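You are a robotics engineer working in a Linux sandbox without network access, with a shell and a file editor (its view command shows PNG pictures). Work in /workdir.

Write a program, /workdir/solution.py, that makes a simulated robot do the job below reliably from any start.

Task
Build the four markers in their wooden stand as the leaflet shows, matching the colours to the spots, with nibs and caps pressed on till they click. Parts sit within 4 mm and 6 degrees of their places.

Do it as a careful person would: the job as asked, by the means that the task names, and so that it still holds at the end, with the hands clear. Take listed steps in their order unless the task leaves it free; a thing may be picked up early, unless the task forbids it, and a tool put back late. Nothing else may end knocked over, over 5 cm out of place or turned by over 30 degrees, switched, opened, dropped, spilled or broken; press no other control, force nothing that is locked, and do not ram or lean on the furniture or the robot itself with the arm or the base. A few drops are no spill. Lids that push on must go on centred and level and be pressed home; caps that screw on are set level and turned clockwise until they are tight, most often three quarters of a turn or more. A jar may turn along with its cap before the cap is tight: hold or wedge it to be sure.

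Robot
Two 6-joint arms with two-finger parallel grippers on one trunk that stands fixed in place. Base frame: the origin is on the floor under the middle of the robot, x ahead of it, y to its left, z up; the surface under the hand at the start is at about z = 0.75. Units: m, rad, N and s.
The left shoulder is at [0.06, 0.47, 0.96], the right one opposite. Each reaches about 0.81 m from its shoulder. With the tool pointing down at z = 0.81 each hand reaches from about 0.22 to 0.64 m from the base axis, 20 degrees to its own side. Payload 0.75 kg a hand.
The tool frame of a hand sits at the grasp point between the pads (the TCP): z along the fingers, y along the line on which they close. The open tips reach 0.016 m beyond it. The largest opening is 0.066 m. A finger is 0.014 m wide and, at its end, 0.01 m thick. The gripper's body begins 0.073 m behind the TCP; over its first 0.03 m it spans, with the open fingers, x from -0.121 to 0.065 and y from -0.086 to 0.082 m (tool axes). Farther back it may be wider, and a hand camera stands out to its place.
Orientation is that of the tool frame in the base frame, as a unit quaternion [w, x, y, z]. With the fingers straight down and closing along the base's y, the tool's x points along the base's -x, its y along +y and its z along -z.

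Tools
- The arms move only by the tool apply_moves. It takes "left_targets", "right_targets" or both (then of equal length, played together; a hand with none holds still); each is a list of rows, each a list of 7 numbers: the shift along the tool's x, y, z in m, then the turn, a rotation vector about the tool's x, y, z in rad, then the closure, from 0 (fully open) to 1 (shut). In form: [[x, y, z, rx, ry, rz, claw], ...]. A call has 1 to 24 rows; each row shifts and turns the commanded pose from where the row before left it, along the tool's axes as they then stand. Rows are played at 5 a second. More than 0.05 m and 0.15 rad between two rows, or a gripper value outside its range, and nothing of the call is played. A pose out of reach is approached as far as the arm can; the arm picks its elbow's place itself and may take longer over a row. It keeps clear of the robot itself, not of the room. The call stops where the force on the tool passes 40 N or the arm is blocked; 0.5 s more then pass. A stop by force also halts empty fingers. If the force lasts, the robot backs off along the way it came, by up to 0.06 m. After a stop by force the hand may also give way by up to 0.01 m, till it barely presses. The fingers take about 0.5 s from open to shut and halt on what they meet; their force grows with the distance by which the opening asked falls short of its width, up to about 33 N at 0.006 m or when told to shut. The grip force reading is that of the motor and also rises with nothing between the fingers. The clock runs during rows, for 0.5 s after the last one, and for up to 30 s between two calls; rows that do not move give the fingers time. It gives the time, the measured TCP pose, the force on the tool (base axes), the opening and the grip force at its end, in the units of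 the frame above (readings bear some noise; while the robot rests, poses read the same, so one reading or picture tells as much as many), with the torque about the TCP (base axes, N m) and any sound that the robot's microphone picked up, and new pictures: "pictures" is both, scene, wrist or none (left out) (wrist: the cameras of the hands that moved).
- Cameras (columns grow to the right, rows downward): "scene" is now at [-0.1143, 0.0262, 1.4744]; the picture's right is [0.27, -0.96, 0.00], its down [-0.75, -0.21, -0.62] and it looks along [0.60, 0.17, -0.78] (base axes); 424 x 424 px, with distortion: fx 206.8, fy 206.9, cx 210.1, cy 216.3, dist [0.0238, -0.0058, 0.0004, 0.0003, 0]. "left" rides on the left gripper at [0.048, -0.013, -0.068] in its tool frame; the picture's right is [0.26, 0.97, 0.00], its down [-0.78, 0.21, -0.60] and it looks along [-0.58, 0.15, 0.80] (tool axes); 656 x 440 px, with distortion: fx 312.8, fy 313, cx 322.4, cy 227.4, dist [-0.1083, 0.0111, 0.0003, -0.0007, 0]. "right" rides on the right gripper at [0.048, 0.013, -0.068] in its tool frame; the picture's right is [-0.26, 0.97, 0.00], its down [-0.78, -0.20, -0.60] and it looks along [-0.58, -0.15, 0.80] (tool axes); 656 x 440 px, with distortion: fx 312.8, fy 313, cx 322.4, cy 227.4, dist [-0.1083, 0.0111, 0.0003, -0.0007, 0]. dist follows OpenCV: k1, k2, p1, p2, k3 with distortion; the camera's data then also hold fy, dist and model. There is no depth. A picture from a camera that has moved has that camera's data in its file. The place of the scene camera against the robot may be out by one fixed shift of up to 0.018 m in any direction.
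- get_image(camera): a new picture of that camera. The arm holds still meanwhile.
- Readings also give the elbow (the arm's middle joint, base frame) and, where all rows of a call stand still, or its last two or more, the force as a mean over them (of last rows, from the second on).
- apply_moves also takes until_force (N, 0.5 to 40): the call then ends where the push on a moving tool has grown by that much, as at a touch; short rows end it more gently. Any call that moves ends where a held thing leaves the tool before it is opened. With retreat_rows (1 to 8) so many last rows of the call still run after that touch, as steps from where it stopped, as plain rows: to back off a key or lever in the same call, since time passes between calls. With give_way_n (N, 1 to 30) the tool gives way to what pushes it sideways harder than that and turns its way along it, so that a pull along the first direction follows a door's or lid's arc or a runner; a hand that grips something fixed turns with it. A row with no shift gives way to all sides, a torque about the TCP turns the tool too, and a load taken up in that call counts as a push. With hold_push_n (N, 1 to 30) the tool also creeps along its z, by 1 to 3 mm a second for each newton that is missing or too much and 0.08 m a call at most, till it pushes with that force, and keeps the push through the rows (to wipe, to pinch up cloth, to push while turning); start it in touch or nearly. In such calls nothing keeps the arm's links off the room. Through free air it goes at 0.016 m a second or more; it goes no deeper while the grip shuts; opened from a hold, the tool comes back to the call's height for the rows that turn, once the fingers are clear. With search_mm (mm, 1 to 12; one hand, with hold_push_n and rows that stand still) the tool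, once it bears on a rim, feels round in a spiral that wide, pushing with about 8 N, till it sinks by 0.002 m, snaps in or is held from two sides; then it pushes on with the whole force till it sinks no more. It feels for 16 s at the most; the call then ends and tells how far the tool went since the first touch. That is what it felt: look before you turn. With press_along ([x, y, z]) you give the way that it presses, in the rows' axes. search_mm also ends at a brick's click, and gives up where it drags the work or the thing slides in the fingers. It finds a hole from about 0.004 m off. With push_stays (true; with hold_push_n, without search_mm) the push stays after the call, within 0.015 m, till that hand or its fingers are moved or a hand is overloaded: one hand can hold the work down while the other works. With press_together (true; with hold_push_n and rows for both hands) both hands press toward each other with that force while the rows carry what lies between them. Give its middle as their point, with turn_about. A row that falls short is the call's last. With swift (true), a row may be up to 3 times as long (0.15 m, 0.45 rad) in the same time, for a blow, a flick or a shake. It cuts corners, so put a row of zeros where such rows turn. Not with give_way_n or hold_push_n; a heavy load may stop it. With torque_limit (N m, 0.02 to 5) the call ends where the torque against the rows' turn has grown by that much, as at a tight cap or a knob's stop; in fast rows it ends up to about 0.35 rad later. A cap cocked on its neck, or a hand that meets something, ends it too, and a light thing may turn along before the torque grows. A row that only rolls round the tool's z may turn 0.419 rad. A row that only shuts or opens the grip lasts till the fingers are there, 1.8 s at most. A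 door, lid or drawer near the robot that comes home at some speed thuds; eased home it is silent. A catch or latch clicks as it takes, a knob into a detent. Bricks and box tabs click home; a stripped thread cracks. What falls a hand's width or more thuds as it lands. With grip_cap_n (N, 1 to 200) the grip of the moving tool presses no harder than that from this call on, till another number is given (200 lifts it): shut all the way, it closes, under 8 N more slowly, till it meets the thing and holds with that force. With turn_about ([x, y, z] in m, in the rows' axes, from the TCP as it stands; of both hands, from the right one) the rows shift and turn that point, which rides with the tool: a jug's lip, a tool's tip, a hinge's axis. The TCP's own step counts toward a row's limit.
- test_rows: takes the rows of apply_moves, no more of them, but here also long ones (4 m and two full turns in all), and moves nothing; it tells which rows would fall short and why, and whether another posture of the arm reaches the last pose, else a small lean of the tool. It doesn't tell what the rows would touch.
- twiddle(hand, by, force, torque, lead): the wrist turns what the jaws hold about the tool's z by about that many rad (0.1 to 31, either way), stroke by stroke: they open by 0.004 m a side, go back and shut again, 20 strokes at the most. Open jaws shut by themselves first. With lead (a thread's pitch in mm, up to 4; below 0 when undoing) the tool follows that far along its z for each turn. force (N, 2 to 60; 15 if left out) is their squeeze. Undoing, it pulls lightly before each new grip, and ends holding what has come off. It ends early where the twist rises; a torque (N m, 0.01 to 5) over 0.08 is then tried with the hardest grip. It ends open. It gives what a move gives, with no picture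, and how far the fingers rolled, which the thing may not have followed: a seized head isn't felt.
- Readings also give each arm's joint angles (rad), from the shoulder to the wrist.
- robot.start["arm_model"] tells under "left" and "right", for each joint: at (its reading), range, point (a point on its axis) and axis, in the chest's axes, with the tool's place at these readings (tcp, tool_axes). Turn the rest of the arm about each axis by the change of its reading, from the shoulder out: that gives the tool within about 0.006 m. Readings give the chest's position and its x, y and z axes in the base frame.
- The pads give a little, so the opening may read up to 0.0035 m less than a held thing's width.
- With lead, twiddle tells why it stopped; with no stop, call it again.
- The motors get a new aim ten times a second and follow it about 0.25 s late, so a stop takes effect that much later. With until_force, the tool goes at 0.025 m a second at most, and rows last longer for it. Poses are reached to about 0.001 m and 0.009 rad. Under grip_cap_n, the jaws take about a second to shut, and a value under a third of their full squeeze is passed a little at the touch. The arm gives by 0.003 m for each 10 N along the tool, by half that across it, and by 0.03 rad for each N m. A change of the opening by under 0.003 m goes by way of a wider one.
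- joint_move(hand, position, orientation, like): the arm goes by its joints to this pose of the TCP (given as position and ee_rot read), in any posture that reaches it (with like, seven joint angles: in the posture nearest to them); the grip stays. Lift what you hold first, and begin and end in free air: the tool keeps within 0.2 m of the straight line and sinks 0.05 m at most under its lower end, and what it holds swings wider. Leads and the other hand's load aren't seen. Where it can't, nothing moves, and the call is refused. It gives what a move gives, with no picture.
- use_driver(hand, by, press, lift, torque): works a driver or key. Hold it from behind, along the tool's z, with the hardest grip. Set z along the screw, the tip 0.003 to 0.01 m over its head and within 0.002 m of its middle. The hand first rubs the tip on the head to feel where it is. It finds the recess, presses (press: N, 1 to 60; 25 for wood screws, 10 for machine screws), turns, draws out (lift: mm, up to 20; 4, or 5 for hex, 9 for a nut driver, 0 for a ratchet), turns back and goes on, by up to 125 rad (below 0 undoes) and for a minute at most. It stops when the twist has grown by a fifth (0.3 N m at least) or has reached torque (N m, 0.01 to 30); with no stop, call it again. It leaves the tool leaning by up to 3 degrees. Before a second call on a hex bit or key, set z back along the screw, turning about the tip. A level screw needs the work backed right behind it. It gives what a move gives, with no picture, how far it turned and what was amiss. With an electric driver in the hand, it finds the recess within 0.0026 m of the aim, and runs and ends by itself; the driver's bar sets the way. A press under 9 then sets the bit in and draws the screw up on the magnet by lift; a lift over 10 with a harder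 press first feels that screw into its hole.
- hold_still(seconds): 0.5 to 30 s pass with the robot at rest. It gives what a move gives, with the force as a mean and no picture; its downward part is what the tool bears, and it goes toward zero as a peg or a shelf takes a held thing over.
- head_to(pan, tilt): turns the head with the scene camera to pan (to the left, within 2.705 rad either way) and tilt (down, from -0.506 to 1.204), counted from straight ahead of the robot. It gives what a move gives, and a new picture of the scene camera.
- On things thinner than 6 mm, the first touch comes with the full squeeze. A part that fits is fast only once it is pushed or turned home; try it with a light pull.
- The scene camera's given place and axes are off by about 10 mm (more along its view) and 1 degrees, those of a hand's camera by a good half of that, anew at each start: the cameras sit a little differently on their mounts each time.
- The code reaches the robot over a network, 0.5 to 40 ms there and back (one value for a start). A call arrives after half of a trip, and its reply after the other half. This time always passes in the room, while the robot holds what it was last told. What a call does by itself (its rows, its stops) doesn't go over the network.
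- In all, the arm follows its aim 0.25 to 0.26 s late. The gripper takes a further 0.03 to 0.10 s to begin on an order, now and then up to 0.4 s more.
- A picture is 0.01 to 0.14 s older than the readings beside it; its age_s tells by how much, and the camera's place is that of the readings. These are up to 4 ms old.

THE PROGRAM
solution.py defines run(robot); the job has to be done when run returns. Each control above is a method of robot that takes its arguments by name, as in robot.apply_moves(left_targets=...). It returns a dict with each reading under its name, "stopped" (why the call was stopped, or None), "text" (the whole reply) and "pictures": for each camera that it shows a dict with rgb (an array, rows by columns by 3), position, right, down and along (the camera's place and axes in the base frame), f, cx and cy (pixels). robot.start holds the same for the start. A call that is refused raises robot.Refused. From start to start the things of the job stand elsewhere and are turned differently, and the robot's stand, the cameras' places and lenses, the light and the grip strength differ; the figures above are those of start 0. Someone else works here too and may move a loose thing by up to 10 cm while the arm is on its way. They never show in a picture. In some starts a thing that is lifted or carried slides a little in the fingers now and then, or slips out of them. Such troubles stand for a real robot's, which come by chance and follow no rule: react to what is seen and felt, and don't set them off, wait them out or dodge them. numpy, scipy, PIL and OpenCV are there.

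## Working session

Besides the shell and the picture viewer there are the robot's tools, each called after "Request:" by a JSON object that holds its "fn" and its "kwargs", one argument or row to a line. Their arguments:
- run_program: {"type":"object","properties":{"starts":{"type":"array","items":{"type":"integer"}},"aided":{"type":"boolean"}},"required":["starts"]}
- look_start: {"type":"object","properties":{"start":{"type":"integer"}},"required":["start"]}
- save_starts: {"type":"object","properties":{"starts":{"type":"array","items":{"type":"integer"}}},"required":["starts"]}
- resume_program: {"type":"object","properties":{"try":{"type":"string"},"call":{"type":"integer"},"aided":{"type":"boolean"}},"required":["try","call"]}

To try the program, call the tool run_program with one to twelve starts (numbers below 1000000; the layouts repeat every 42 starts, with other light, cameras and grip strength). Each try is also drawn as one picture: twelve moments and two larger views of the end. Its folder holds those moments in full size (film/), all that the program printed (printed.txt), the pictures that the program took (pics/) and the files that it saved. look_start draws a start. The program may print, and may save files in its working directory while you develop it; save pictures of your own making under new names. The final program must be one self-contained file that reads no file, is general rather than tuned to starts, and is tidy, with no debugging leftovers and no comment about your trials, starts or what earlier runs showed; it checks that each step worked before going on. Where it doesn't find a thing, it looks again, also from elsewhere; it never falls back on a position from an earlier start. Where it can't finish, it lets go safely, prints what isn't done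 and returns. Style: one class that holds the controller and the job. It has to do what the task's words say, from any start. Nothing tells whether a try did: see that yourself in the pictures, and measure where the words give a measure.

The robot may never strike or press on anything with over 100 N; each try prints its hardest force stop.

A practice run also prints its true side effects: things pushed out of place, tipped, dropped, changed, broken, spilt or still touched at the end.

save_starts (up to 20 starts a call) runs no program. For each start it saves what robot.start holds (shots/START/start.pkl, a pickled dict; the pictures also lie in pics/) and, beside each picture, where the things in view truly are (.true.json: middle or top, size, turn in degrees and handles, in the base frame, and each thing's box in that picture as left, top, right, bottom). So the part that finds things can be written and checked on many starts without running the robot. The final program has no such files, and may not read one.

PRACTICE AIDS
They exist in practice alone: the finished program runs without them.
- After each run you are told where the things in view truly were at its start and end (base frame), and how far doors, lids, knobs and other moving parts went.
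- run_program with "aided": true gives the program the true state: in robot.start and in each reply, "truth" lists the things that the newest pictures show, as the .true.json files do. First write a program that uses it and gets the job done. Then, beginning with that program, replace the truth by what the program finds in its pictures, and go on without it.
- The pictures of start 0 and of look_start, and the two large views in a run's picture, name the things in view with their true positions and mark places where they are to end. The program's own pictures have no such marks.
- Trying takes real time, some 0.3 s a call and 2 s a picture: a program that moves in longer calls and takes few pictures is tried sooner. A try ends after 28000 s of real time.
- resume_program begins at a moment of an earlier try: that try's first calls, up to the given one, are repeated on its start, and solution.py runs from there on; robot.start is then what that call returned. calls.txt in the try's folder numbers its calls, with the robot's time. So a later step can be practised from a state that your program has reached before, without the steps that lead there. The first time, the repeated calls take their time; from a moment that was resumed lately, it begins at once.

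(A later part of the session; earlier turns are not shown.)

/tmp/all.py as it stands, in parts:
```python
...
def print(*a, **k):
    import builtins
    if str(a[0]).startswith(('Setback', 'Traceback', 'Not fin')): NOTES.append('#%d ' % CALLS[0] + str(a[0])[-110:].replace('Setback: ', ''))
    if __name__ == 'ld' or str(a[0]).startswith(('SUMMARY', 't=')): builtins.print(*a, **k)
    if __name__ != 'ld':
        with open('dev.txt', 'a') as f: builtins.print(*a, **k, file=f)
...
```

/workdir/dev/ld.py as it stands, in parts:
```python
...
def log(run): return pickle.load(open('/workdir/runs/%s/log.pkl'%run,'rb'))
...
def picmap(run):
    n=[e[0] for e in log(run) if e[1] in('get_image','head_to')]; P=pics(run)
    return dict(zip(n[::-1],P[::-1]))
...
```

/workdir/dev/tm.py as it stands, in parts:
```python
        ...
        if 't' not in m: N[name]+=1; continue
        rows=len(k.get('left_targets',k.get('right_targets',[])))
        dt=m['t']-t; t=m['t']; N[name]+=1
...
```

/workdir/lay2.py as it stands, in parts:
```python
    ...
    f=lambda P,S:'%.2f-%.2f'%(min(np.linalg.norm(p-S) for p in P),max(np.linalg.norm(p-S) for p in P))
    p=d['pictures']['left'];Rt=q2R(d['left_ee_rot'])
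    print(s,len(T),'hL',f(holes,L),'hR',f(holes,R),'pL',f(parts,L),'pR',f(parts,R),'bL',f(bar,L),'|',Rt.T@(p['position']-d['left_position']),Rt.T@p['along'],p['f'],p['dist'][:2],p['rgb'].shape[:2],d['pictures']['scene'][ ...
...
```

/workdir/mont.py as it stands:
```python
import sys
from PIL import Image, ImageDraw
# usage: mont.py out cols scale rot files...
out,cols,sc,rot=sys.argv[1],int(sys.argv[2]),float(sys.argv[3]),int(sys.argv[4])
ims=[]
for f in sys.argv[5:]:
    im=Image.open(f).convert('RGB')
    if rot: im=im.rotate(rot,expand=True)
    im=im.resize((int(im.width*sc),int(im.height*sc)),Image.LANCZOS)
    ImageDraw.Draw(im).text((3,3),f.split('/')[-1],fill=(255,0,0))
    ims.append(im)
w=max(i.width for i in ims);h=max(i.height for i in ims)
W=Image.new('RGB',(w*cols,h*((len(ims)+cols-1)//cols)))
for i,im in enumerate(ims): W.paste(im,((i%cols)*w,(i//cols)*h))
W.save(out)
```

Request:
{"fn": "run_program", "kwargs": {
  "starts": [1201,503,5050,5113,5160,5063,5018,5031],
  "aided": true
}}

```text
start 1201: the program ran to its end; ended at 956 s after 657 calls; force stops 0; side effects: none; picture: runs/052_start1201/film.png
truly, at the start (base frame, m): marker stand middle [0.348, 0.123, 0.768], turned 4.0 degrees; orange marker barrel middle [0.314, 0.318, 0.775], turned -90.0 degrees; orange ink cartridge middle [0.37, -0.105, 0.802], turned -90.0 degrees; purple marker barrel middle [0.314, 0.429, 0.775], turned -86.0 degrees; purple ink cartridge middle [0.37, -0.205, 0.802], turned -90.0 degrees; green marker barrel middle [0.309, 0.27, 0.775], turned -85.0 degrees; green ink cartridge middle [0.37, -0.055, 0.802], turned -90.0 degrees; blue marker barrel middle [0.311, 0.383, 0.775], turned -92.0 degrees; blue ink cartridge middle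 [0.37, -0.155, 0.802], turned -90.0 degrees; marker nib middle [0.31, -0.055, 0.797], turned -90.0 degrees; orange round cap middle [0.25, -0.205, 0.789], turned -90.0 degrees; marker nib middle [0.31, -0.105, 0.797], turned -90.0 degrees; purple round cap middle [0.25, -0.155, 0.789], turned -90.0 degrees; marker nib middle [0.31, -0.155, 0.797], turned -90.0 degrees; green round cap middle [0.25, -0.105, 0.789], turned -90.0 degrees; marker nib middle [0.31, -0.205, 0.797], turned -90.0 degrees
truly, at the end (base frame, m): marker stand middle [0.349, 0.123, 0.768], turned 4.0 degrees; orange marker barrel middle [0.268, 0.125, 0.802], turned -176.0 degrees; purple marker barrel middle [0.322, 0.129, 0.802], turned -176.0 degrees; green marker barrel middle [0.376, 0.132, 0.802], turned -176.0 degrees; blue marker barrel middle [0.43, 0.136, 0.802], turned -176.0 degrees; marker nib middle [0.43, 0.136, 0.865], turned -58.0 degrees; orange round cap middle [0.268, 0.125, 0.883], turned 64.0 degrees; marker nib middle [0.268, 0.125, 0.865], turned 139.0 degrees; purple round cap middle [0.322, 0.129, 0.883], turned -173.0 degrees; marker nib middle [0.376, 0.132, 0.865], turned 64.0 degrees; green round cap middle [0.376, 0.132, 0.883], turned -41.0 degrees; marker nib middle [0.322, 0.129, 0.865], turned 57.0 degrees; blue round cap middle [0.43, 0.136, 0.883], turned -27.0 degrees; plywood moon middle [0.434, 0.61, 0.815], turned -90.0 degrees; tall tree middle [0.392, 0.566, 0.809], turned -90.0 degrees; plywood ghost middle [0.35, 0.57, 0.788], turned -90.0 degrees
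SUMMARY []
t=956 calls=657 cpu=198

start 503: the program ran to its end; ended at 975 s after 657 calls; force stops 0; side effects: none; picture: runs/052_start503/film.png
truly, at the start (base frame, m): marker stand middle [0.388, 0.213, 0.768], turned 69.0 degrees; orange marker barrel middle [0.362, 0.423, 0.775], turned -79.0 degrees; orange ink cartridge middle [0.42, -0.005, 0.802], turned -90.0 degrees; purple marker barrel middle [0.362, 0.515, 0.775], turned -92.0 degrees; purple ink cartridge middle [0.42, -0.105, 0.802], turned -90.0 degrees; green marker barrel middle [0.362, 0.375, 0.775], turned -90.0 degrees; green ink cartridge middle [0.42, 0.045, 0.802], turned -90.0 degrees; blue marker barrel middle [0.362, 0.475, 0.775], turned -90.0 degrees; blue ink cartridge middle [0.42, -0.055, 0.802], turned -90.0 degrees; marker nib middle [0.36, 0.045, 0.797], turned -90.0 degrees; orange round cap middle [0.3, -0.105, 0.789], turned -90.0 degrees; marker nib middle [0.36, -0.005, 0.797], turned -90.0 degrees; purple round cap middle [0.3, -0.055, 0.789], turned -90.0 degrees; marker nib middle [0.36, -0.055, 0.797], turned -90.0 degrees; green round cap middle [0.3, -0.005, 0.789], turned -90.0 degrees; marker nib middle [0.36, -0.105, 0.797], turned -90.0 degrees
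truly, at the end (base frame, m): marker stand middle [0.387, 0.211, 0.768], turned 69.0 degrees; orange marker barrel middle [0.352, 0.139, 0.802], turned -111.0 degrees; purple marker barrel middle [0.371, 0.188, 0.802], turned -111.0 degrees; green marker barrel middle [0.39, 0.239, 0.802], turned -111.0 degrees; blue marker barrel middle [0.409, 0.29, 0.802], turned -110.0 degrees; marker nib middle [0.371, 0.188, 0.865], turned 9.0 degrees; orange round cap middle [0.352, 0.139, 0.883], turned 38.0 degrees; purple round cap middle [0.371, 0.188, 0.883], turned 84.0 degrees; green round cap middle [0.39, 0.239, 0.883], turned -37.0 degrees; marker nib middle [0.352, 0.139, 0.865], turned 53.0 degrees; blue round cap middle [0.409, 0.29, 0.883], turned -156.0 degrees; hand wheel middle [0.29, -0.676, 0.78], turned -131.0 degrees; crimper frame middle [0.333, -0.485, 0.803], turned -90.0 degrees; wooden pumpkin middle [0.31, 0.68, 0.775], turned -90.0 degrees; plywood bat middle [0.358, 0.672, 0.772], turned -90.0 degrees; tall tree middle [0.442, 0.666, 0.809], turned -90.0 degrees
SUMMARY []
t=975 calls=657 cpu=181

start 5050: the program ran to its end; ended at 992 s after 683 calls; force stops 0; side effects: none; picture: runs/052_start5050/film.png
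truly, at the start (base frame, m): marker stand middle [0.344, 0.059, 0.768], turned 45.0 degrees; orange marker barrel middle [0.312, 0.275, 0.775], turned -90.0 degrees; orange ink cartridge middle [0.37, -0.155, 0.802], turned -90.0 degrees; purple marker barrel middle [0.308, 0.375, 0.775], turned -90.0 degrees; purple ink cartridge middle [0.37, -0.255, 0.802], turned -90.0 degrees; green marker barrel middle [0.306, 0.215, 0.775], turned -89.0 degrees; green ink cartridge middle [0.37, -0.105, 0.802], turned -90.0 degrees; blue marker barrel middle [0.309, 0.332, 0.775], turned -88.0 degrees; blue ink cartridge middle [0.37, -0.205, 0.802], turned -90.0 degrees; marker nib middle [0.31, -0.105, 0.797], turned -90.0 degrees; orange round cap middle [0.25, -0.255, 0.789], turned -90.0 degrees; marker nib middle [0.31, -0.155, 0.797], turned -90.0 degrees; purple round cap middle [0.25, -0.205, 0.789], turned -90.0 degrees; marker nib middle [0.31, -0.205, 0.797], turned -90.0 degrees; green round cap middle [0.25, -0.155, 0.789], turned -90.0 degrees; marker nib middle [0.31, -0.255, 0.797], turned -90.0 degrees
truly, at the end (base frame, m): marker stand middle [0.345, 0.058, 0.768], turned 46.0 degrees; orange marker barrel middle [0.283, 0.005, 0.802], turned 136.0 degrees; purple marker barrel middle [0.321, 0.044, 0.802], turned -134.0 degrees; green marker barrel middle [0.359, 0.082, 0.802], turned -135.0 degrees; blue marker barrel middle [0.397, 0.121, 0.802], turned -134.0 degrees; marker nib middle [0.283, 0.005, 0.865], turned 45.0 degrees; orange round cap middle [0.283, 0.005, 0.883], turned 99.0 degrees; marker nib middle [0.359, 0.082, 0.865], turned 60.0 degrees; purple round cap middle [0.321, 0.044, 0.883], turned 45.0 degrees; marker nib middle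 [0.321, 0.044, 0.865], turned 134.0 degrees; green round cap middle [0.359, 0.082, 0.883], turned 121.0 degrees; marker nib middle [0.397, 0.121, 0.865], turned 61.0 degrees; blue round cap middle [0.397, 0.121, 0.883], turned 45.0 degrees; plywood moon middle [0.434, 0.56, 0.815], turned -90.0 degrees; forked tree middle [0.392, 0.602, 0.809], turned -90.0 degrees; tall tree middle [0.392, 0.516, 0.809], turned -90.0 degrees
SUMMARY []
t=992 calls=683 cpu=193

start 5113: the program ran to its end; ended at 1082 s after 718 calls; force stops 0; side effects: none; picture: runs/052_start5113/film.png
truly, at the start (base frame, m): marker stand middle [0.363, 0.122, 0.768], turned 150.0 degrees; orange marker barrel middle [0.362, 0.325, 0.775], turned -90.0 degrees; orange ink cartridge middle [0.42, -0.105, 0.802], turned -90.0 degrees; purple marker barrel middle [0.362, 0.425, 0.775], turned -90.0 degrees; purple ink cartridge middle [0.42, -0.205, 0.802], turned -90.0 degrees; green marker barrel middle [0.364, 0.273, 0.775], turned -87.0 degrees; green ink cartridge middle [0.42, -0.055, 0.802], turned -90.0 degrees; blue marker barrel middle [0.363, 0.385, 0.775], turned -91.0 degrees; blue ink cartridge middle [0.42, -0.155, 0.802], turned -90.0 degrees; marker nib middle [0.36, -0.055, 0.797], turned -90.0 degrees; orange round cap middle [0.3, -0.205, 0.789], turned -90.0 degrees; marker nib middle [0.36, -0.105, 0.797], turned -90.0 degrees; purple round cap middle [0.3, -0.155, 0.789], turned -90.0 degrees; marker nib middle [0.36, -0.155, 0.797], turned -90.0 degrees; green round cap middle [0.3, -0.105, 0.789], turned -90.0 degrees; marker nib middle [0.36, -0.205, 0.797], turned -90.0 degrees
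truly, at the end (base frame, m): marker stand middle [0.363, 0.12, 0.768], turned 150.0 degrees; orange marker barrel middle [0.43, 0.074, 0.802], turned -119.0 degrees; purple marker barrel middle [0.383, 0.101, 0.802], turned -119.0 degrees; green marker barrel middle [0.336, 0.127, 0.802], turned -120.0 degrees; blue marker barrel middle [0.289, 0.154, 0.802], turned 151.0 degrees; marker nib middle [0.43, 0.074, 0.865], turned -63.0 degrees; orange round cap middle [0.43, 0.074, 0.883], turned 134.0 degrees; marker nib middle [0.289, 0.154, 0.865], turned 75.0 degrees; purple round cap middle [0.384, 0.101, 0.883], turned 61.0 degrees; marker nib middle [0.384, 0.101, 0.865], turned 47.0 degrees; green round cap middle [0.336, 0.127, 0.883], turned -74.0 degrees; marker nib middle [0.336, 0.127, 0.865], turned 166.0 degrees; blue round cap middle [0.289, 0.154, 0.883], turned 46.0 degrees; wooden pumpkin middle [0.31, 0.58, 0.775], turned -90.0 degrees; plywood bat middle [0.358, 0.572, 0.772], turned -90.0 degrees; plywood ghost middle [0.4, 0.57, 0.788], turned -90.0 degrees
SUMMARY ['#38 a part of the kit was not found']
t=1082 calls=718 cpu=209

start 5160: the program ran to its end; ended at 951 s after 649 calls; force stops 0; side effects: none; picture: runs/052_start5160/film.png
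truly, at the start (base frame, m): marker stand middle [0.357, 0.133, 0.768], turned -22.0 degrees; orange marker barrel middle [0.362, 0.375, 0.775], turned -90.0 degrees; orange ink cartridge middle [0.42, -0.055, 0.802], turned -90.0 degrees; purple marker barrel middle [0.366, 0.483, 0.775], turned -92.0 degrees; purple ink cartridge middle [0.42, -0.155, 0.802], turned -90.0 degrees; green marker barrel middle [0.355, 0.332, 0.775], turned -94.0 degrees; green ink cartridge middle [0.42, -0.005, 0.802], turned -90.0 degrees; blue marker barrel middle [0.357, 0.429, 0.775], turned -91.0 degrees; blue ink cartridge middle [0.42, -0.105, 0.802], turned -90.0 degrees; marker nib middle [0.36, -0.005, 0.797], turned -90.0 degrees; orange round cap middle [0.3, -0.155, 0.789], turned -90.0 degrees; marker nib middle [0.36, -0.055, 0.797], turned -90.0 degrees; purple round cap middle [0.3, -0.105, 0.789], turned -90.0 degrees; marker nib middle [0.36, -0.105, 0.797], turned -90.0 degrees; green round cap middle [0.3, -0.055, 0.789], turned -90.0 degrees; marker nib middle [0.36, -0.155, 0.797], turned -90.0 degrees
truly, at the end (base frame, m): marker stand middle [0.358, 0.132, 0.768], turned -22.0 degrees; orange marker barrel middle [0.285, 0.169, 0.802], turned 158.0 degrees; purple marker barrel middle [0.336, 0.149, 0.802], turned -112.0 degrees; green marker barrel middle [0.386, 0.129, 0.802], turned -112.0 degrees; blue marker barrel middle [0.436, 0.109, 0.802], turned -112.0 degrees; marker nib middle [0.285, 0.169, 0.865], turned 114.0 degrees; orange round cap middle [0.285, 0.169, 0.883], turned 23.0 degrees; marker nib middle [0.436, 0.109, 0.865], turned -38.0 degrees; purple round cap middle [0.336, 0.149, 0.883], turned -80.0 degrees; marker nib middle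 [0.336, 0.149, 0.865], turned 83.0 degrees; green round cap middle [0.386, 0.129, 0.883], turned -141.0 degrees; marker nib middle [0.386, 0.129, 0.865], turned 38.0 degrees; blue round cap middle [0.436, 0.109, 0.883], turned -82.0 degrees; wooden pumpkin middle [0.31, 0.63, 0.775], turned -90.0 degrees; plywood bat middle [0.358, 0.622, 0.772], turned -90.0 degrees; plywood ghost middle [0.4, 0.62, 0.788], turned -90.0 degrees
SUMMARY []
t=951 calls=649 cpu=188

start 5063: the program ran to its end; ended at 985 s after 661 calls; force stops 0; side effects: none; picture: runs/052_start5063/film.png
truly, at the start (base frame, m): marker stand middle [0.47, 0.004, 0.768], turned 55.0 degrees; orange marker barrel middle [0.414, 0.213, 0.775], turned -86.0 degrees; orange ink cartridge middle [0.47, -0.205, 0.802], turned -90.0 degrees; purple marker barrel middle [0.407, 0.315, 0.775], turned -96.0 degrees; purple ink cartridge middle [0.47, -0.305, 0.802], turned -90.0 degrees; green marker barrel middle [0.412, 0.175, 0.775], turned -90.0 degrees; green ink cartridge middle [0.47, -0.155, 0.802], turned -90.0 degrees; blue marker barrel middle [0.412, 0.275, 0.775], turned -90.0 degrees; blue ink cartridge middle [0.47, -0.255, 0.802], turned -90.0 degrees; marker nib middle [0.41, -0.155, 0.797], turned -90.0 degrees; orange round cap middle [0.35, -0.305, 0.789], turned -90.0 degrees; marker nib middle [0.41, -0.205, 0.797], turned -90.0 degrees; purple round cap middle [0.35, -0.255, 0.789], turned -90.0 degrees; marker nib middle [0.41, -0.255, 0.797], turned -90.0 degrees; green round cap middle [0.35, -0.205, 0.789], turned -90.0 degrees; marker nib middle [0.41, -0.305, 0.797], turned -90.0 degrees
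truly, at the end (base frame, m): marker stand middle [0.471, 0.0, 0.768], turned 55.0 degrees; orange marker barrel middle [0.418, -0.061, 0.802], turned -125.0 degrees; purple marker barrel middle [0.449, -0.017, 0.802], turned -125.0 degrees; green marker barrel middle [0.481, 0.027, 0.802], turned -125.0 degrees; blue marker barrel middle [0.512, 0.071, 0.802], turned -125.0 degrees; marker nib middle [0.449, -0.017, 0.865], turned 160.0 degrees; orange round cap middle [0.418, -0.061, 0.883], turned 69.0 degrees; marker nib middle [0.418, -0.061, 0.865], turned 70.0 degrees; purple round cap middle [0.449, -0.017, 0.883], turned 70.0 degrees; marker nib middle [0.481, 0.027, 0.865], turned 70.0 degrees; green round cap middle [0.481, 0.027, 0.883], turned 70.0 degrees; marker nib middle [0.512, 0.071, 0.865], turned 145.0 degrees; blue round cap middle [0.512, 0.071, 0.883], turned 10.0 degrees; wooden pumpkin middle [0.36, 0.54, 0.775], turned -90.0 degrees; bearing cap middle [0.355, -0.55, 0.759], turned -90.0 degrees; wooden pumpkin middle [0.36, 0.48, 0.775], turned -90.0 degrees
SUMMARY []
t=985 calls=661 cpu=198

start 5018: the program ran to its end; ended at 939 s after 654 calls; force stops 0; side effects: none; picture: runs/052_start5018/film.png
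truly, at the start (base frame, m): marker stand middle [0.496, 0.016, 0.768], turned -63.0 degrees; orange marker barrel middle [0.412, 0.229, 0.775], turned -90.0 degrees; orange ink cartridge middle [0.47, -0.205, 0.802], turned -90.0 degrees; purple marker barrel middle [0.409, 0.323, 0.775], turned -76.0 degrees; purple ink cartridge middle [0.47, -0.305, 0.802], turned -90.0 degrees; green marker barrel middle [0.405, 0.175, 0.775], turned -94.0 degrees; green ink cartridge middle [0.47, -0.155, 0.802], turned -90.0 degrees; blue marker barrel middle [0.406, 0.273, 0.775], turned -94.0 degrees; blue ink cartridge middle [0.47, -0.255, 0.802], turned -90.0 degrees; marker nib middle [0.41, -0.155, 0.797], turned -90.0 degrees; orange round cap middle [0.35, -0.305, 0.789], turned -90.0 degrees; marker nib middle [0.41, -0.205, 0.797], turned -90.0 degrees; purple round cap middle [0.35, -0.255, 0.789], turned -90.0 degrees; marker nib middle [0.41, -0.255, 0.797], turned -90.0 degrees; green round cap middle [0.35, -0.205, 0.789], turned -90.0 degrees; marker nib middle [0.41, -0.305, 0.797], turned -90.0 degrees
truly, at the end (base frame, m): marker stand middle [0.496, 0.017, 0.768], turned -63.0 degrees; orange marker barrel middle [0.466, 0.093, 0.802], turned -153.0 degrees; purple marker barrel middle [0.491, 0.045, 0.802], turned -153.0 degrees; green marker barrel middle [0.516, -0.003, 0.802], turned -153.0 degrees; blue marker barrel middle [0.54, -0.051, 0.802], turned -153.0 degrees; marker nib middle [0.491, 0.045, 0.865], turned 161.0 degrees; orange round cap middle [0.466, 0.093, 0.883], turned -49.0 degrees; marker nib middle [0.54, -0.051, 0.865], turned 43.0 degrees; purple round cap middle [0.491, 0.045, 0.883], turned 132.0 degrees; marker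 nib middle [0.516, -0.003, 0.865], turned 73.0 degrees; green round cap middle [0.516, -0.003, 0.883], turned 59.0 degrees; marker nib middle [0.466, 0.093, 0.865], turned 163.0 degrees; blue round cap middle [0.54, -0.051, 0.883], turned 43.0 degrees; wooden pumpkin middle [0.36, 0.54, 0.775], turned -90.0 degrees; wooden pumpkin middle [0.36, 0.48, 0.775], turned -90.0 degrees; plywood gravestone middle [0.408, 0.552, 0.779], turned -90.0 degrees
SUMMARY ['#57 refused']
t=939 calls=653 cpu=174

start 5031: the program ran to its end; ended at 1438 s after 938 calls; force stops 0; side effects: none; picture: runs/052_start5031/film.png
truly, at the start (base frame, m): marker stand middle [0.287, 0.097, 0.768], turned -110.0 degrees; orange marker barrel middle [0.358, 0.332, 0.775], turned -84.0 degrees; orange ink cartridge middle [0.42, -0.105, 0.802], turned -90.0 degrees; purple marker barrel middle [0.362, 0.425, 0.775], turned -90.0 degrees; purple ink cartridge middle [0.42, -0.205, 0.802], turned -90.0 degrees; green marker barrel middle [0.355, 0.283, 0.775], turned -92.0 degrees; green ink cartridge middle [0.42, -0.055, 0.802], turned -90.0 degrees; blue marker barrel middle [0.362, 0.375, 0.775], turned -90.0 degrees; blue ink cartridge middle [0.42, -0.155, 0.802], turned -90.0 degrees; marker nib middle [0.36, -0.055, 0.797], turned -90.0 degrees; orange round cap middle [0.3, -0.205, 0.789], turned -90.0 degrees; marker nib middle [0.36, -0.105, 0.797], turned -90.0 degrees; purple round cap middle [0.3, -0.155, 0.789], turned -90.0 degrees; marker nib middle [0.36, -0.155, 0.797], turned -90.0 degrees; green round cap middle [0.3, -0.105, 0.789], turned -90.0 degrees; marker nib middle [0.36, -0.205, 0.797], turned -90.0 degrees
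truly, at the end (base frame, m): marker stand middle [0.288, 0.097, 0.768], turned -110.0 degrees; orange marker barrel middle [0.323, 0.17, 0.802], turned 160.0 degrees; purple marker barrel middle [0.304, 0.12, 0.802], turned 70.0 degrees; green marker barrel middle [0.286, 0.069, 0.802], turned 160.0 degrees; blue marker barrel middle [0.267, 0.018, 0.802], turned 160.0 degrees; marker nib middle [0.304, 0.119, 0.865], turned -50.0 degrees; orange round cap middle [0.323, 0.17, 0.883], turned 56.0 degrees; marker nib middle [0.323, 0.17, 0.865], turned 85.0 degrees; purple round cap middle [0.304, 0.119, 0.883], turned 158.0 degrees; marker nib middle [0.267, 0.018, 0.865], turned 85.0 degrees; green round cap middle [0.286, 0.069, 0.883], turned 130.0 degrees; marker nib middle [0.286, 0.069, 0.865], turned -73.0 degrees; blue round cap middle [0.267, 0.018, 0.883], turned -95.0 degrees; wooden pumpkin middle [0.31, 0.58, 0.775], turned -90.0 degrees; plywood bat middle [0.358, 0.572, 0.772], turned -90.0 degrees; tall tree middle [0.442, 0.566, 0.809], turned -90.0 degrees
SUMMARY ['#468 the fingers did not close on the nib', '#480 the nib is not where it was', '#498 the nib is not where it was', '#629 the nib is not where it was', '#656 no way to bring a nib to its place']
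t=1438 calls=938 cpu=313
```

```bash
cd /workdir; grep -n "MOVE\|Setback\|SEARCH\|FOUND" runs/052_start5031/dev.txt | sed -n 9,50p | cut -c1-150; echo; awk '/MOVE #4[45]/,/SEARCH #48/' runs/052_start5031/dev.txt | cut -c1-200 | head -40; echo; head -16 runs/052_start5113/dev.txt | cut -c1-160
```

```text
125:MOVE #369 pucart right tilt 25 h 87 drop 18 hole 1 merit 1.75 t=569
143:MOVE #410 orcart left tilt 35 h 87 drop 18 hole 0 merit 1.65 t=630
162:MOVE #454 nib left tilt 25 h 26 drop 0 hole 3 merit 1.69 t=691
165:Setback: the fingers did not close on the nib
167:MOVE #472 nib right tilt 25 h 26 drop 0 hole 2 merit 1.81 t=730
169:Setback: the nib is not where it was
171:SEARCH #483 nib
174:FOUND #491 nib e[1.7 -0.1 4.7] z20 t0 None None
175:MOVE #491 nib right tilt 25 h 26 drop 0 hole 3 merit 2.07 t=767
177:Setback: the nib is not where it was
179:SEARCH #501 nib
183:FOUND #513 nib e[2.3 1.0 4.5] z20 t0 None None
184:MOVE #513 nib right tilt 15 h 25 drop 0 hole 2 merit 1.94 t=808
198:MOVE #543 nib right tilt 25 h 26 drop 0 hole 3 merit 1.69 t=859
212:MOVE #580 nib left tilt 35 h 26 drop 0 hole 0 merit 1.67 t=918
227:MOVE #621 nib right tilt 25 h 26 drop 0 hole 1 merit 1.61 t=985
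229:Setback: the nib is not where it was
231:SEARCH #632 nib
238:FOUND #656 nib e[4.9 -25.9 -109.6] z88 t0 None None
239:Setback: no way to bring a nib to its place
241:SEARCH #659 nib
249:FOUND #692 nib e[0.1 2.7 0.1] z-18 t108 None None
250:MOVE #692 nib right tilt 115 h 15 drop 0 hole None merit -0.50 t=1082
263:MOVE #729 nib left tilt 75 h 21 drop 0 hole 1 merit 0.65 t=1136
279:MOVE #773 blcap right tilt 25 h 28 drop 0 hole 3 merit 1.83 t=1198
294:MOVE #810 grcap right tilt 25 h 28 drop 0 hole 2 merit 1.83 t=1251
310:MOVE #850 orcap right tilt 45 h 28 drop 0 hole 0 merit 1.64 t=1309
326:MOVE #889 pucap right tilt 25 h 28 drop 0 hole 1 merit 1.73 t=1367

MOVE #44 pubarr left tilt 80 h 61 drop 0 hole None merit 1.27 t=56
 #50 look l jump[-1.8 -0.8 -0.4] R? S? n4 miss [] pubarr e[-3.4 3.0 0.2] z-19 t90 sh0.83 stan e[0.7 1.7 -0.1] z0 t0
 #52 look l jump[-0.8 -0.3 0.0] R? S? n3 miss [] pubarr e[-3.7 3.2 0.2] z-19 t90 sh0.8 stan e[0.5 2.0 -0.1] z0 t0
 #57 look l jump[-0.2 0.3 -0.4] R? S? n4 miss [] pubarr e[-3.3 3.0 0.3] z27 t90 sh0.76 stan e[0.5 1.9 -0.1] z0 t0
 #67 look l jump[-0.0 -0.0 -0.0] R? S? n1 miss [] pubarr e[-1.8 5.9 2.3] z20 t1 sh0.72 stan e[0.5 1.9 -0.1] z0 t0
 #68 look r jump[0.8 0.1 -0.2] R? SY n1 miss [] pubarr e[1.0 4.5 2.6] z20 t1 sh0.66 stan e[1.1 2.4 -0.1] z0 t0
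 #70 look l jump[0.1 -0.1 -1.2] R? S? n1 miss [] pubarr e[1.8 5.0 3.5] z9 t1 sh0.7 stan e[1.3 2.4 -0.1] z0 t0
 #71 look r jump[0.4 0.4 1.5] R? SY n1 miss [] pubarr e[1.1 5.1 2.5] z9 t1 sh0.69 stan e[1.4 2.4 -0.1] z0 t0
 #73 look r jump[0.0 -0.2 -0.2] R? SY n1 miss [] pubarr e[0.6 4.9 2.4] z5 t1 sh0.7 stan e[1.5 2.5 -0.1] z0 t0
 #76 look r jump[0.3 0.3 0.7] R? SY n1 miss [] pubarr e[1.3 5.4 3.0] z0 t1 sh0.73 stan e[1.5 2.5 -0.1] z0 t0
  LOWER #76 est miss [0.1 1.0]
 #77 steer miss[0.6 -0.7 2.2] rot[-0.1 -0.1 -0.2] F[-5.6, 6.1, 9.0] [0.6 -0.9 2.3]
 #82 look r jump[-0.7 -0.3 -0.8] R? SY n2 miss [] pubarr e[2.7 6.9 0.3] z0 t0 sh0.73 stan e[-0.1 2.2 -0.2] z0 t0
MOVE #82 pubarr left tilt 20 h 72 drop 0 hole 1 merit 1.92 t=120
 #92 look l jump[-0.3 -0.2 -0.8] RY S? n1 miss [] pubarr e[0.9 5.1 0.4] z0 t0 sh0.64 stan e[-0.4 2.0 -0.3] z0 t0
 #94 look l jump[0.3 -0.3 0.2] R? S? n1 miss [] pubarr e[0.4 5.0 0.5] z0 t0 sh0.64 stan e[-0.7 2.0 -0.3] z0 t0
 #99 look l jump[0.1 0.3 -0.1] RY S? n1 miss [] pubarr e[-0.2 4.2 0.3] z47 t0 sh0.65 stan e[-0.6 1.9 -0.3] z0 t0
 #108 look l jump[0.5 -0.8 0.3] RY SY n3 miss [] pubarr e[-1.0 1.6 1.0] z56 t0 sh0.61 stan e[-0.1 2.1 -0.4] z0 t0
 #109 look r jump[-0.9 -0.2 0.7] RY SY n7 miss [] pubarr e[-0.3 1.7 0.2] z56 t0 sh0.77 stan e[-0.2 2.0 -0.4] z0 t0
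 #111 look l jump[0.1 -0.1 0.1] R? SY n3 miss [] pubarr e[-0.1 1.9 0.9] z47 t0 sh0.65 stan e[-0.2 2.1 -0.4] z0 t0
 #112 look r jump[-0.1 -0.9 -1.1] RY SY n7 miss [] pubarr e[-0.2 2.0 0.3] z47 t0 sh0.76 stan e[-0.1 2.1 -0.4] z0 t0
 #114 look r jump[-0.2 -0.1 -0.0] RY SY n7 miss [] pubarr e[0.2 2.0 0.8] z39 t0 sh0.73 stan e[-0.1 2.1 -0.4] z0 t0
  LOWER #114 est miss [1.0 1.0]
 #115 steer miss[-0.1 -1.6 -0.6] rot[0.2 0.1 -0.2] F[1.9, -1.5, 4.4] [0.0 -1.3 19.4]
 #116 steer miss[-1.2 -0.8 -0.8] rot[0.1 0.0 -0.1] F[2.3, -2.8, 3.5] [-1.1 -0.7 7.2]
 #117 steer miss[-1.3 -0.6 0.5] rot[0.2 -0.0 -0.0] F[0.1, 0.5, 9.0] [-1.3 -0.3 0.5]
 #122 look r jump[0.3 -0.5 -0.8] RY SY n7 miss [] pubarr e[0.2 2.1 -0.2] z8 t0 sh0.82 stan e[0.1 1.8 -0.3] z0 t0
MOVE #122 blbarr left tilt 80 h 61 drop 0 hole None merit 0.97 t=184
 #131 look l jump[-1.9 -0.1 -0.7] R? S? n3 miss [] blbarr e[-3.8 3.3 -0.2] z-19 t90 sh0.82 stan e[0.1 1.9 -0.3] z0 t0
 #133 look l jump[0.3 -0.2 0.3] R? S? n3 miss [] blbarr e[-3.8 3.4 -0.3] z-19 t90 sh0.81 stan e[0.1 2.0 -0.3] z0 t0
 #138 look l jump[-0.1 0.2 -0.1] R? S? n3 miss [] blbarr e[-3.6 3.4 -0.9] z27 t90 sh0.76 stan e[0.1 1.9 -0.3] z0 t0
 #148 look l jump[-0.0 0.0 0.0] R? S? n1 miss [] blbarr e[-0.9 5.3 1.8] z114 t1 sh0.71 stan e[0.1 1.9 -0.3] z0 t0
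 #149 look r jump[0.8 0.1 0.8] R? SY n4 miss [] blbarr e[-0.6 4.7 1.1] z114 t1 sh0.8 stan e[0.1 1.9 -0.3] z0 t0
 #151 look l jump[-0.1 0.2 -0.5] R? S? n1 miss [] blbarr e[-0.0 4.8 1.6] z10 t0 sh0.7 stan e[0.1 1.9 -0.3] z0 t0
 #152 look r jump[0.2 -0.0 0.3] R? SY n2 miss [] blbarr e[-0.0 4.5 1.0] z10 t0 sh0.8 stan e[0.2 2.0 -0.3] z0 t0
 #154 look r jump[0.0 -0.1 -0.2] R? SY n2 miss [] blbarr e[0.4 4.2 1.8] z3 t0 sh0.77 stan e[0.3 2.1 -0.4] z0 t0
  LOWER #154 est miss [1.0 -0.3]
 #155 steer miss[0.2 -0.2 1.4] rot[-0.0 -0.2 -0.0] F[-4.1, 4.3, 8.2] [0.4 -0.3 1.4]
 #160 look r jump[-0.3 -0.4 -0.6] R? SY n4 miss [] blbarr e[0.1 4.5 0.1] z0 t0 sh0.81 stan e[-0.1 2.1 -0.4] z0 t0
MOVE #160 blbarr left tilt 20 h 72 drop 0 hole 3 merit 1.91 t=242

 #7 look r jump[1.9 -4.2 -2.8] RY S? n8 miss []  
 #10 look r jump[1.4 -0.2 -0.2] RY S? n9 miss []  
 #13 look r jump[-1.2 -0.5 1.2] RY S? n6 miss []  
 #16 look r jump[0.4 -0.8 -0.0] RY S? n9 miss []  
 #19 look r jump[0.6 -0.5 -0.0] RY S? n6 miss []  
 #22 look r jump[0.0 -0.6 0.1] RY S? n11 miss []  
 #25 look r jump[-0.1 -0.5 -0.2] RY S? n8 miss []  
 #28 look r jump[-0.1 -0.2 0.3] RY S? n8 miss []  
 #31 look r jump[3.8 -2.2 1.0] R? S? n4 miss ['nib', 'nib', 'nib', 'nib']  
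 #34 look r jump[0.3 -0.5 0.0] RY S? n10 miss []  
 #38 look r jump[-0.9 1.7 0.3] RY S? n5 miss ['cart']  
Setback: a part of the kit was not found
 #47 look r jump[4.4 -4.6 -2.9] RY S? n7 miss []  
 #50 look r jump[2.2 -1.1 -0.2] RY S? n9 miss []  
 #53 look r jump[-3.2 -1.0 1.8] R? S? n6 miss ['nib', 'nib']  
 #56 look r jump[-0.9 0.6 0.0] RY S? n11 miss []  
```

```bash
cd /workdir/dev; cat rp.py ld.py q3.py rs.py
```

```text
# rp.py run from to [overlay calls]: replays a run (CODE=run uses its own code)
from ld import *
run,n0,n1=sys.argv[1],int(sys.argv[2]),int(sys.argv[3]); want=[int(a) for a in sys.argv[4:]]
F=Fake(run,n0,n1)
if n0: B=load(run,n0); B.robot=Proxy(F,n0); B.setbacks=Setback,F.Refused
else: B=Dev(Proxy(F))
B.saving=False; B.overlay=lambda n:n in want; B.verbose=int(os.environ.get('V',1))
try:
    if not n0: B.take_stock()
    B.build()
except End: pass
import sys,pickle,types,os
OWN_CODE=os.environ.get('CODE')
if OWN_CODE: src=open('/workdir/runs/%s/solution.py'%OWN_CODE).read()
else: src=''.join(open('/workdir/src/'+f).read() for f in('a_head.py','b_filter.py','c_see.py','d_move.py','e_job.py'))+open('/workdir/dev/tail.py').read()
open('/tmp/all.py','w').write(src)
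exec(compile(src,'/tmp/all.py','exec'))
def load(run,n):
    B=Dev.__new__(Dev); B.__dict__.update(pickle.load(open('/workdir/runs/%s/s%03d.pkl'%(run,n),'rb'))); return B
def log(run): return pickle.load(open('/workdir/runs/%s/log.pkl'%run,'rb'))
import json
from PIL import Image
def pics(run):
    return [f for f in sorted(glob.glob('/workdir/runs/%s/pics/*.png'%run),key=lambda f:int(os.path.basename(f).split('_')[0])) if not os.path.basename(f).startswith('000')]
def picmap(run):
    n=[e[0] for e in log(run) if e[1] in('get_image','head_to')]; P=pics(run)
    return dict(zip(n[::-1],P[::-1]))
def loadpic(f):
    p=json.load(open(f[:-4]+'.json')); p['rgb']=np.array(Image.open(f).convert('RGB')); return p
class End(BaseException): pass
class Fake:
    class Refused(Exception): pass
    def __init__(s,run,n0=0,n1=10**9):
        L=log(run); s.P=picmap(run); s.n1=n1
        s.start=[e[3] for e in L if e[1]!='refused' and 'left_width' in e[3]][0]
        if os.path.exists('/workdir/runs/%s/pics/000_scene.png'%run): s.start=dict(s.start,pictures={'scene':loadpic('/workdir/runs/%s/pics/000_scene.png'%run)})
        s.L=[e for e in L if e[0]>n0 or (e[0]==n0 and e[1]=='refused')]
    def __getattr__(s,name):
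        def call(**k):
            if not s.L or s.L[0][0]>s.n1: raise End()
            n,nm_,k0,m=s.L.pop(0)
            if nm_=='refused': raise s.Refused(m)
            if nm_!=name: print('DIVERGED at',n,nm_,name); raise End()
            m=dict(m)
            if n in s.P: m['pictures']={k.get('camera','scene'):loadpic(s.P[n])}
            return m
        return call
from ld import *
L=log(sys.argv[1]); a,b=int(sys.argv[2]),int(sys.argv[3])
np.set_printoptions(formatter={'float':'{:.1f}'.format})
for n,name,k,m in L:
    if a<=n<=b and name not in('get_image','refused','head_to','start'):
        side=k.get('hand') or [a for a in k if 'targets' in a][0][:-8]
        rows=np.array(k.get(side+'_targets',[[0]*7]))
        R=Rotation.from_quat(np.roll(m[side+'_ee_rot'],-1))
        print(n,name[:5],side[0],'t',m.get('t'),np.array(m[side+'_position'])*1000,'cmd',R.apply(rows[:,:3].sum(0))*1000,'F',m.get(side+'_force'),'w %.1f'%(m[side+'_width']*1000),np.round(np.delete(m[side+'_joint angles'],2),2).tolist(),len(rows),m.get('heard') or '',m.get('stopped') or '')
# replays the survey pictures of runs with the current vision code
from ld import *
V=int(os.environ.get('V',0))
for run in sys.argv[1:]:
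    F=Fake(run); R=Proxy(F); B=Dev(R); B.verbose=V; B.saving=False; B.overlay=lambda n:bool(os.environ.get('O'))
    B.add_kit(); B.mat=B.find_mat(loadpic('/workdir/runs/%s/pics/000_scene.png'%run))
    views=[]; out=[]; t0=time.process_time()
    while F.L and len(views)<int(os.environ.get('N',14)):
        n,name,k,m=F.L[0]
        if name=='refused': F.L.pop(0); continue
        if name=='head_to': B.mat=B.find_mat(R.head_to()['pictures']['scene']); continue
        if name!='get_image': B.read(getattr(R,name)()); continue
        arm=B.arms[k['camera']=='right']; v=B.look(arm); views.append(v)
        B.discover(v)
        if len(views)>=2 and not(B.leaflet or B.stand.lost or B.rack.lost): B.find_leaflet(views)
        out.append(arm.side[0]+':'+'R'*bool(B.rack.seen)+'S'*bool(B.stand.seen)+'-'+''.join(nm(p)[0] for p in [B.stand,B.rack]+B.parts[:4] if p.lost)+('' if B.hole_colours else 'H')+('P' if any(p.colour==VIVID for p in B.parts) else ''))
    print(run,' '.join(out),'cpu %.0f'%(time.process_time()-t0)); print('    ',' '.join(err(B,p).split(' z')[0] for p in [B.stand]+B.parts[:5]), 'sd',np.sqrt(np.diag(B.covariance)[B.stand.slots][:2])*1000)
    if os.environ.get('RES'):
        for v in views:
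            if norm(v.eye[:3,3]-B.stand.T[:3,3])>.45: continue
            e=visible_edges(v,v.eye,B.stand,[]); 
            if len(e.points)<50: continue
            find_edges(v,e,3); er,w,J=edge_errors(v,inv(v.eye)@B.stand.T,e,1.5); g=norm(J[:,:2],axis=1)
            P=e.points*1000; hole=(abs(P[:,1]-8)<12)&(abs(P[:,0])<95); spot=e.colours==VIVID; out=~hole&~spot
            print('   ',' '.join('%s %.2f (%.2f)'%(n,np.average((er/g*1000)[m],weights=w[m]+1e-9),w[m].mean()) for n,m in (('hole',hole),('spot',spot),('out',out)) if m.any()))
```

```bash
cd /workdir/dev; R=052_start5031; sed -n '162,183p;227,249p' ../runs/$R/dev.txt | cut -c1-170; python q3.py $R 460 470; python rp.py $R 454 468 462 465 466 467 463 464| cut -c1-150; python -c "
from ld import *
P=picmap('$R'); print({n:os.path.basename(f) for n,f in P.items() if 454<n<515 or 620<n<695})"
```

```text
MOVE #454 nib left tilt 25 h 26 drop 0 hole 3 merit 1.69 t=691
 #463 look l jump[0.6 0.0 0.4] RY S? n7 miss [] nib e[1.8 2.9 -0.0] z20 t0 sh0.71 stan e[-0.4 2.0 -0.2] z0 t0
 #465 look l jump[-0.7 -0.1 -0.5] RY S? n3 miss [] nib e[1.8 2.8 -0.0] z20 t0 sh0.78 stan e[-0.4 2.0 -0.2] z0 t0
Setback: the fingers did not close on the nib
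REGROUP #468
MOVE #472 nib right tilt 25 h 26 drop 0 hole 2 merit 1.81 t=730
 #480 look r jump[0.3 -0.3 -0.3] RY SY n4 miss ['nib'] nib e[1.8 52.8 -0.0] z20 t0 sh0.09 stan e[-0.6 1.9 -0.2] z0 t0
Setback: the nib is not where it was
REGROUP #480
SEARCH #483 nib
 #487 look r jump[-1.0 0.3 0.0] RY SY n14 miss [] nib e[1.7 52.7 -0.0] z20 t0 shNone stan e[-0.7 1.7 -0.2] z0 t0
 #491 look r jump[0.2 0.1 0.2] RY SY n11 miss [] nib e[1.7 -0.1 4.7] z20 t0 sh0.72 stan e[-0.7 1.7 -0.2] z0 t0
FOUND #491 nib e[1.7 -0.1 4.7] z20 t0 None None
MOVE #491 nib right tilt 25 h 26 drop 0 hole 3 merit 2.07 t=767
 #498 look r jump[0.4 0.5 -0.1] RY S? n5 miss ['nib'] nib e[1.5 -0.3 4.7] z20 t0 sh0.58 stan e[-0.9 1.6 -0.2] z0 t0
Setback: the nib is not where it was
REGROUP #498
SEARCH #501 nib
 #506 look r jump[-0.7 0.0 -0.3] RY SY n12 miss [] nib e[1.5 -0.3 4.7] z20 t0 shNone stan e[-0.9 1.6 -0.2] z0 t0
 #510 look r jump[0.0 0.1 0.2] RY S? n9 miss [] nib e[1.9 -0.2 4.7] z20 t0 sh0.72 stan e[-0.9 1.6 -0.2] z0 t0
 #513 look r jump[-0.3 -0.0 -0.1] RY SY n6 miss [] nib e[2.3 1.0 4.5] z20 t0 sh0.65 stan e[-0.8 1.6 -0.1] z0 t0
FOUND #513 nib e[2.3 1.0 4.5] z20 t0 None None
MOVE #621 nib right tilt 25 h 26 drop 0 hole 1 merit 1.61 t=985
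 #629 look r jump[-0.2 0.5 0.1] RY S? n2 miss ['nib'] nib e[-50.8 -199.5 38.1] z-18 t108 sh0.08 stan e[-1.6 2.0 -0.1] z0 t0
Setback: the nib is not where it was
REGROUP #629
SEARCH #632 nib
 #636 look r jump[-0.7 0.1 0.2] RY SY n7 miss [] nib e[-50.8 -199.6 38.1] z-18 t108 shNone stan e[-1.4 2.0 -0.1] z0 t0
 #640 look r jump[0.1 -0.3 -0.2] RY S? n5 miss [] nib e[-50.8 -199.6 38.2] z-18 t108 shNone stan e[-1.4 2.0 -0.1] z0 t0
 #644 look r jump[-0.5 0.1 0.2] RY SY n4 miss [] nib e[-50.8 -199.6 38.2] z-18 t108 shNone stan e[-1.3 2.0 -0.1] z0 t0
 #648 look r jump[-0.3 -0.3 -0.6] RY SY n3 miss [] nib e[-50.8 -199.6 38.2] z-18 t108 shNone stan e[-1.3 2.0 -0.1] z0 t0
 #652 look r jump[-0.3 0.5 0.2] RY S? n3 miss [] nib e[-50.8 -199.6 38.2] z-18 t108 shNone stan e[-1.3 2.0 -0.1] z0 t0
 #656 look r jump[0.2 -0.1 0.2] RY SY n10 miss [] nib e[4.9 -25.9 -109.6] z88 t0 sh0.63 stan e[-1.3 1.9 -0.1] z0 t0
FOUND #656 nib e[4.9 -25.9 -109.6] z88 t0 None None
Setback: no way to bring a nib to its place
REGROUP #656
SEARCH #659 nib
 #665 look l jump[1.1 -0.1 1.1] RY SY n6 miss ['blbarr'] nib e[4.9 -25.9 -109.6] z88 t0 shNone stan e[-1.3 1.8 -0.1] z0 t0
 #669 look l jump[0.5 -0.0 0.3] RY SY n11 miss [] nib e[4.9 -25.9 -109.6] z88 t0 shNone stan e[-1.3 1.8 -0.1] z0 t0
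 #673 look l jump[0.2 -0.3 0.4] RY SY n8 miss [] nib e[4.9 -25.9 -109.6] z88 t0 shNone stan e[-1.3 1.8 -0.1] z0 t0
 #679 look r jump[-0.3 0.3 0.2] RY S? n8 miss [] nib e[4.9 -25.9 -109.6] z88 t0 shNone stan e[-1.3 1.8 -0.1] z0 t0
 #685 look l jump[0.6 0.2 -0.2] RY SY n4 miss [] nib e[5.0 -25.9 -109.6] z88 t0 shNone stan e[-1.2 1.8 -0.1] z0 t0
 #689 look l jump[-0.2 0.2 0.1] RY SY n5 miss [] nib e[0.7 2.5 -0.5] z-18 t108 sh0.79 stan e[-1.2 1.8 -0.1] z0 t0
 #692 look l jump[0.7 0.3 0.4] RY S? n4 miss [] nib e[0.1 2.7 0.1] z-18 t108 sh0.75 stan e[-1.2 1.8 -0.1] z0 t0
FOUND #692 nib e[0.1 2.7 0.1] z-18 t108 None None
460 joint l t 713.3 [359.6 -62.6 945.8] cmd [0.0 0.0 0.0] F [-7.3, 16.2, -2.2] w 65.9 [1.1, 0.65, 1.04, -0.16, 1.02, 0.4] 1  
461 apply l t 715.5 [360.5 -61.7 867.0] cmd [-2.3 4.0 -83.7] F [1.2, -0.9, 3.3] w 65.9 [1.1, 0.73, 1.18, -0.19, 0.81, 0.46] 8  
462 apply l t 716.6 [357.9 -62.5 856.7] cmd [-1.6 0.3 -12.0] F [1.5, -2.0, 4.8] w 35.7 [1.1, 0.74, 1.2, -0.19, 0.78, 0.45] 3  
464 apply l t 719.1 [355.8 -60.7 808.1] cmd [-2.0 0.6 -45.9] F [0.7, -0.5, 4.1] w 35.7 [1.1, 0.8, 1.25, -0.21, 0.67, 0.49] 6  
466 apply l t 721.4 [358.0 -64.9 801.6] cmd [3.5 -6.4 -4.6] F [-4.2, 9.9, 3.9] w 35.7 [1.11, 0.83, 1.22, -0.22, 0.67, 0.49] 6  
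467 apply l t 722.5 [359.1 -65.8 801.9] cmd [0.0 0.0 0.0] F [-1.8, 3.9, 3.1] w 25.4 [1.11, 0.83, 1.22, -0.23, 0.66, 0.5] 2  
468 apply l t 723.6 [358.0 -69.0 803.6] cmd [-0.0 -0.0 0.0] F [2.2, -4.5, 3.7] w 0.0 [1.11, 0.83, 1.22, -0.22, 0.65, 0.5] 2  
469 apply l t 724.8 [359.8 -67.5 801.9] cmd [0.0 -0.0 0.0] F [2.0, -3.9, 3.2] w 13.7 [1.11, 0.83, 1.22, -0.23, 0.65, 0.5] 2  
470 apply l t 728.1 [360.2 -67.9 864.3] cmd [4.3 -8.1 90.9] F [-0.5, 0.3, -7.6] w 13.7 [1.11, 0.74, 1.17, -0.2, 0.79, 0.46] 14  
MOVE #454 nib left tilt 25 h 26 drop 0 hole 3 merit 1.69 t=0
 #463 look l jump[0.6 0.0 0.4] RY S? n7 miss [] nib e[1.8 2.9 -0.0] z20 t0 sh0.71 stan e[-0.4 2.0 -0.2] z0 t0
 #465 look l jump[-0.7 -0.1 -0.5] RY S? n3 miss [] nib e[1.8 2.8 -0.0] z20 t0 sh0.78 stan e[-0.4 2.0 -0.2] z0 t0
Setback: the fingers did not close on the nib
REGROUP #468
{692: '749_left.png', 689: '745_left.png', 685: '741_left.png', 679: '735_right.png', 673: '729_left.png', 669: '725_left.png', 665: '721_left.png', 656: '712_right.png', 652: '707_right.png', 648: '703_right.png', 644: '699_right.png', 640: '695_right.png', 636: '691_right.png', 629: '684_right.png', 621: '676_right.png', 513: '564_right.png', 510: '561_right.png', 506: '557_right.png', 498: '549_right.png', 491: '541_right.png', 487: '537_right.png', 480: '530_right.png', 465: '514_left.png', 463: '512_left.png'}
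```

```bash
cd /workdir; python mont.py /tmp/m.jpg 2 0.6 0 /tmp/o463.jpg /tmp/o465.jpg; grep -n "^ *\(51[2-9]\|52[0-1]\)" runs/052_start5031/calls.txt | cut -c1-260; cd dev; python - <<'E'
from ld import *
L=log('052_start5031')
for n,name,k,m in L:
    if 464<=n<=469 and name!='get_image':
        print(n,m['left_grasp_force'],m['left_ft_torque'],m['left_ee_rot'],[ (t['centre'],t['tilt']) for t in m.get('truth',[]) if 'nib' in t['name']][:4], m['text'][-150:].replace('\n','|'))
        print(np.round(np.array(k['left_targets'])*[1000,1000,1000,57,57,57,66],1).tolist())
E
```

```text
512:512 807.6 s apply_moves
513:513 807.6 s get_image
514:514 818.7 s joint_move
515:515 819.9 s apply_moves
516:516 821.2 s apply_moves
517:517 821.2 s get_image
518:518 823.8 s apply_moves
519:519 823.9 s get_image
520:520 826.0 s apply_moves
521:521 827.1 s apply_moves
464 0.1 [0.33, 0.03, 0.08] [0.206, 0.359, 0.905, -0.093] [([0.36, -0.055, 0.797], 0), ([0.36, -0.105, 0.797], 0), ([0.36, -0.155, 0.797], 0), ([0.36, -0.205, 0.797], 0)] : [3.491, -2.443]|chest position: [0.0, -0.001, 0.9603]|chest axes: [[1.0, 0.0, 0.0], [0.0, 1.0, 0.0], [0.0, 0.0, 1.0]]|head pan, tilt: [0.278, 1.051]
[[4.6, -0.0, 9.4, 0.1, 0.0, 0.1, 30.0], [5.8, 0.1, 10.3, -0.0, 0.0, -0.0, 30.0], [5.7, 0.4, 10.4, -0.0, 0.0, -0.0, 30.0], [5.9, -0.4, 10.3, 0.0, 0.0, 0.0, 30.0], [0.0, 0.0, 0.0, -0.0, 0.0, -0.0, 30.0], [0.0, 0.0, 0.0, -0.0, 0.0, -0.0, 30.0]]
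466 0.0 [0.29, 0.18, 0.11] [0.206, 0.359, 0.906, -0.093] [([0.36, -0.055, 0.797], 0), ([0.36, -0.105, 0.797], 0), ([0.36, -0.155, 0.797], 0), ([0.36, -0.205, 0.797], 0)] : [3.491, -2.443]|chest position: [0.0, -0.001, 0.9603]|chest axes: [[1.0, 0.0, 0.0], [0.0, 1.0, 0.0], [0.0, 0.0, 1.0]]|head pan, tilt: [0.278, 1.051]
[[-7.2, -1.9, -3.1, 0.3, -0.9, -0.1, 30.0], [-0.1, -0.4, 2.5, 0.1, -0.3, -0.0, 30.0], [1.5, 0.1, 3.9, -0.0, -0.0, -0.0, 30.0], [1.5, 0.1, 3.9, -0.0, -0.0, -0.0, 30.0], [0.0, 0.0, 0.0, -0.0, -0.0, -0.0, 30.0], [0.0, 0.0, 0.0, -0.0, -0.0, -0.0, 30.0]]
467 0.1 [0.3, 0.2, 0.13] [0.211, 0.358, 0.905, -0.094] [([0.36, -0.055, 0.797], 0), ([0.36, -0.105, 0.797], 0), ([0.36, -0.155, 0.797], 0), ([0.36, -0.205, 0.797], 0)] : [3.491, -2.443]|chest position: [0.0, -0.001, 0.9603]|chest axes: [[1.0, 0.0, 0.0], [0.0, 1.0, 0.0], [0.0, 0.0, 1.0]]|head pan, tilt: [0.278, 1.051]
[[0.0, 0.0, 0.0, 0.0, 0.0, -0.0, 40.0], [0.0, 0.0, 0.0, 0.0, 0.0, -0.0, 40.0]]
468 25.9 [0.37, 0.05, 0.08] [0.213, 0.359, 0.904, -0.098] [([0.414, -0.003, 0.759], 108), ([0.36, -0.105, 0.797], 0), ([0.36, -0.155, 0.797], 0), ([0.36, -0.205, 0.797], 0)] : [3.491, -2.443]|chest position: [0.0, -0.001, 0.9603]|chest axes: [[1.0, 0.0, 0.0], [0.0, 1.0, 0.0], [0.0, 0.0, 1.0]]|head pan, tilt: [0.278, 1.051]
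[[0.0, -0.0, 0.0, 0.0, 0.0, -0.0, 66.0], [0.0, -0.0, 0.0, 0.0, 0.0, -0.0, 66.0]]
469 0.0 [0.32, 0.19, 0.12] [0.214, 0.36, 0.903, -0.097] [([0.414, -0.003, 0.759], 108), ([0.36, -0.105, 0.797], 0), ([0.36, -0.155, 0.797], 0), ([0.36, -0.205, 0.797], 0)] : [3.491, -2.443]|chest position: [0.0, -0.001, 0.9603]|chest axes: [[1.0, 0.0, 0.0], [0.0, 1.0, 0.0], [0.0, 0.0, 1.0]]|head pan, tilt: [0.278, 1.051]
[[-0.0, 0.0, 0.0, -0.0, 0.0, 0.0, 52.0], [-0.0, 0.0, 0.0, -0.0, 0.0, 0.0, 52.0]]
```

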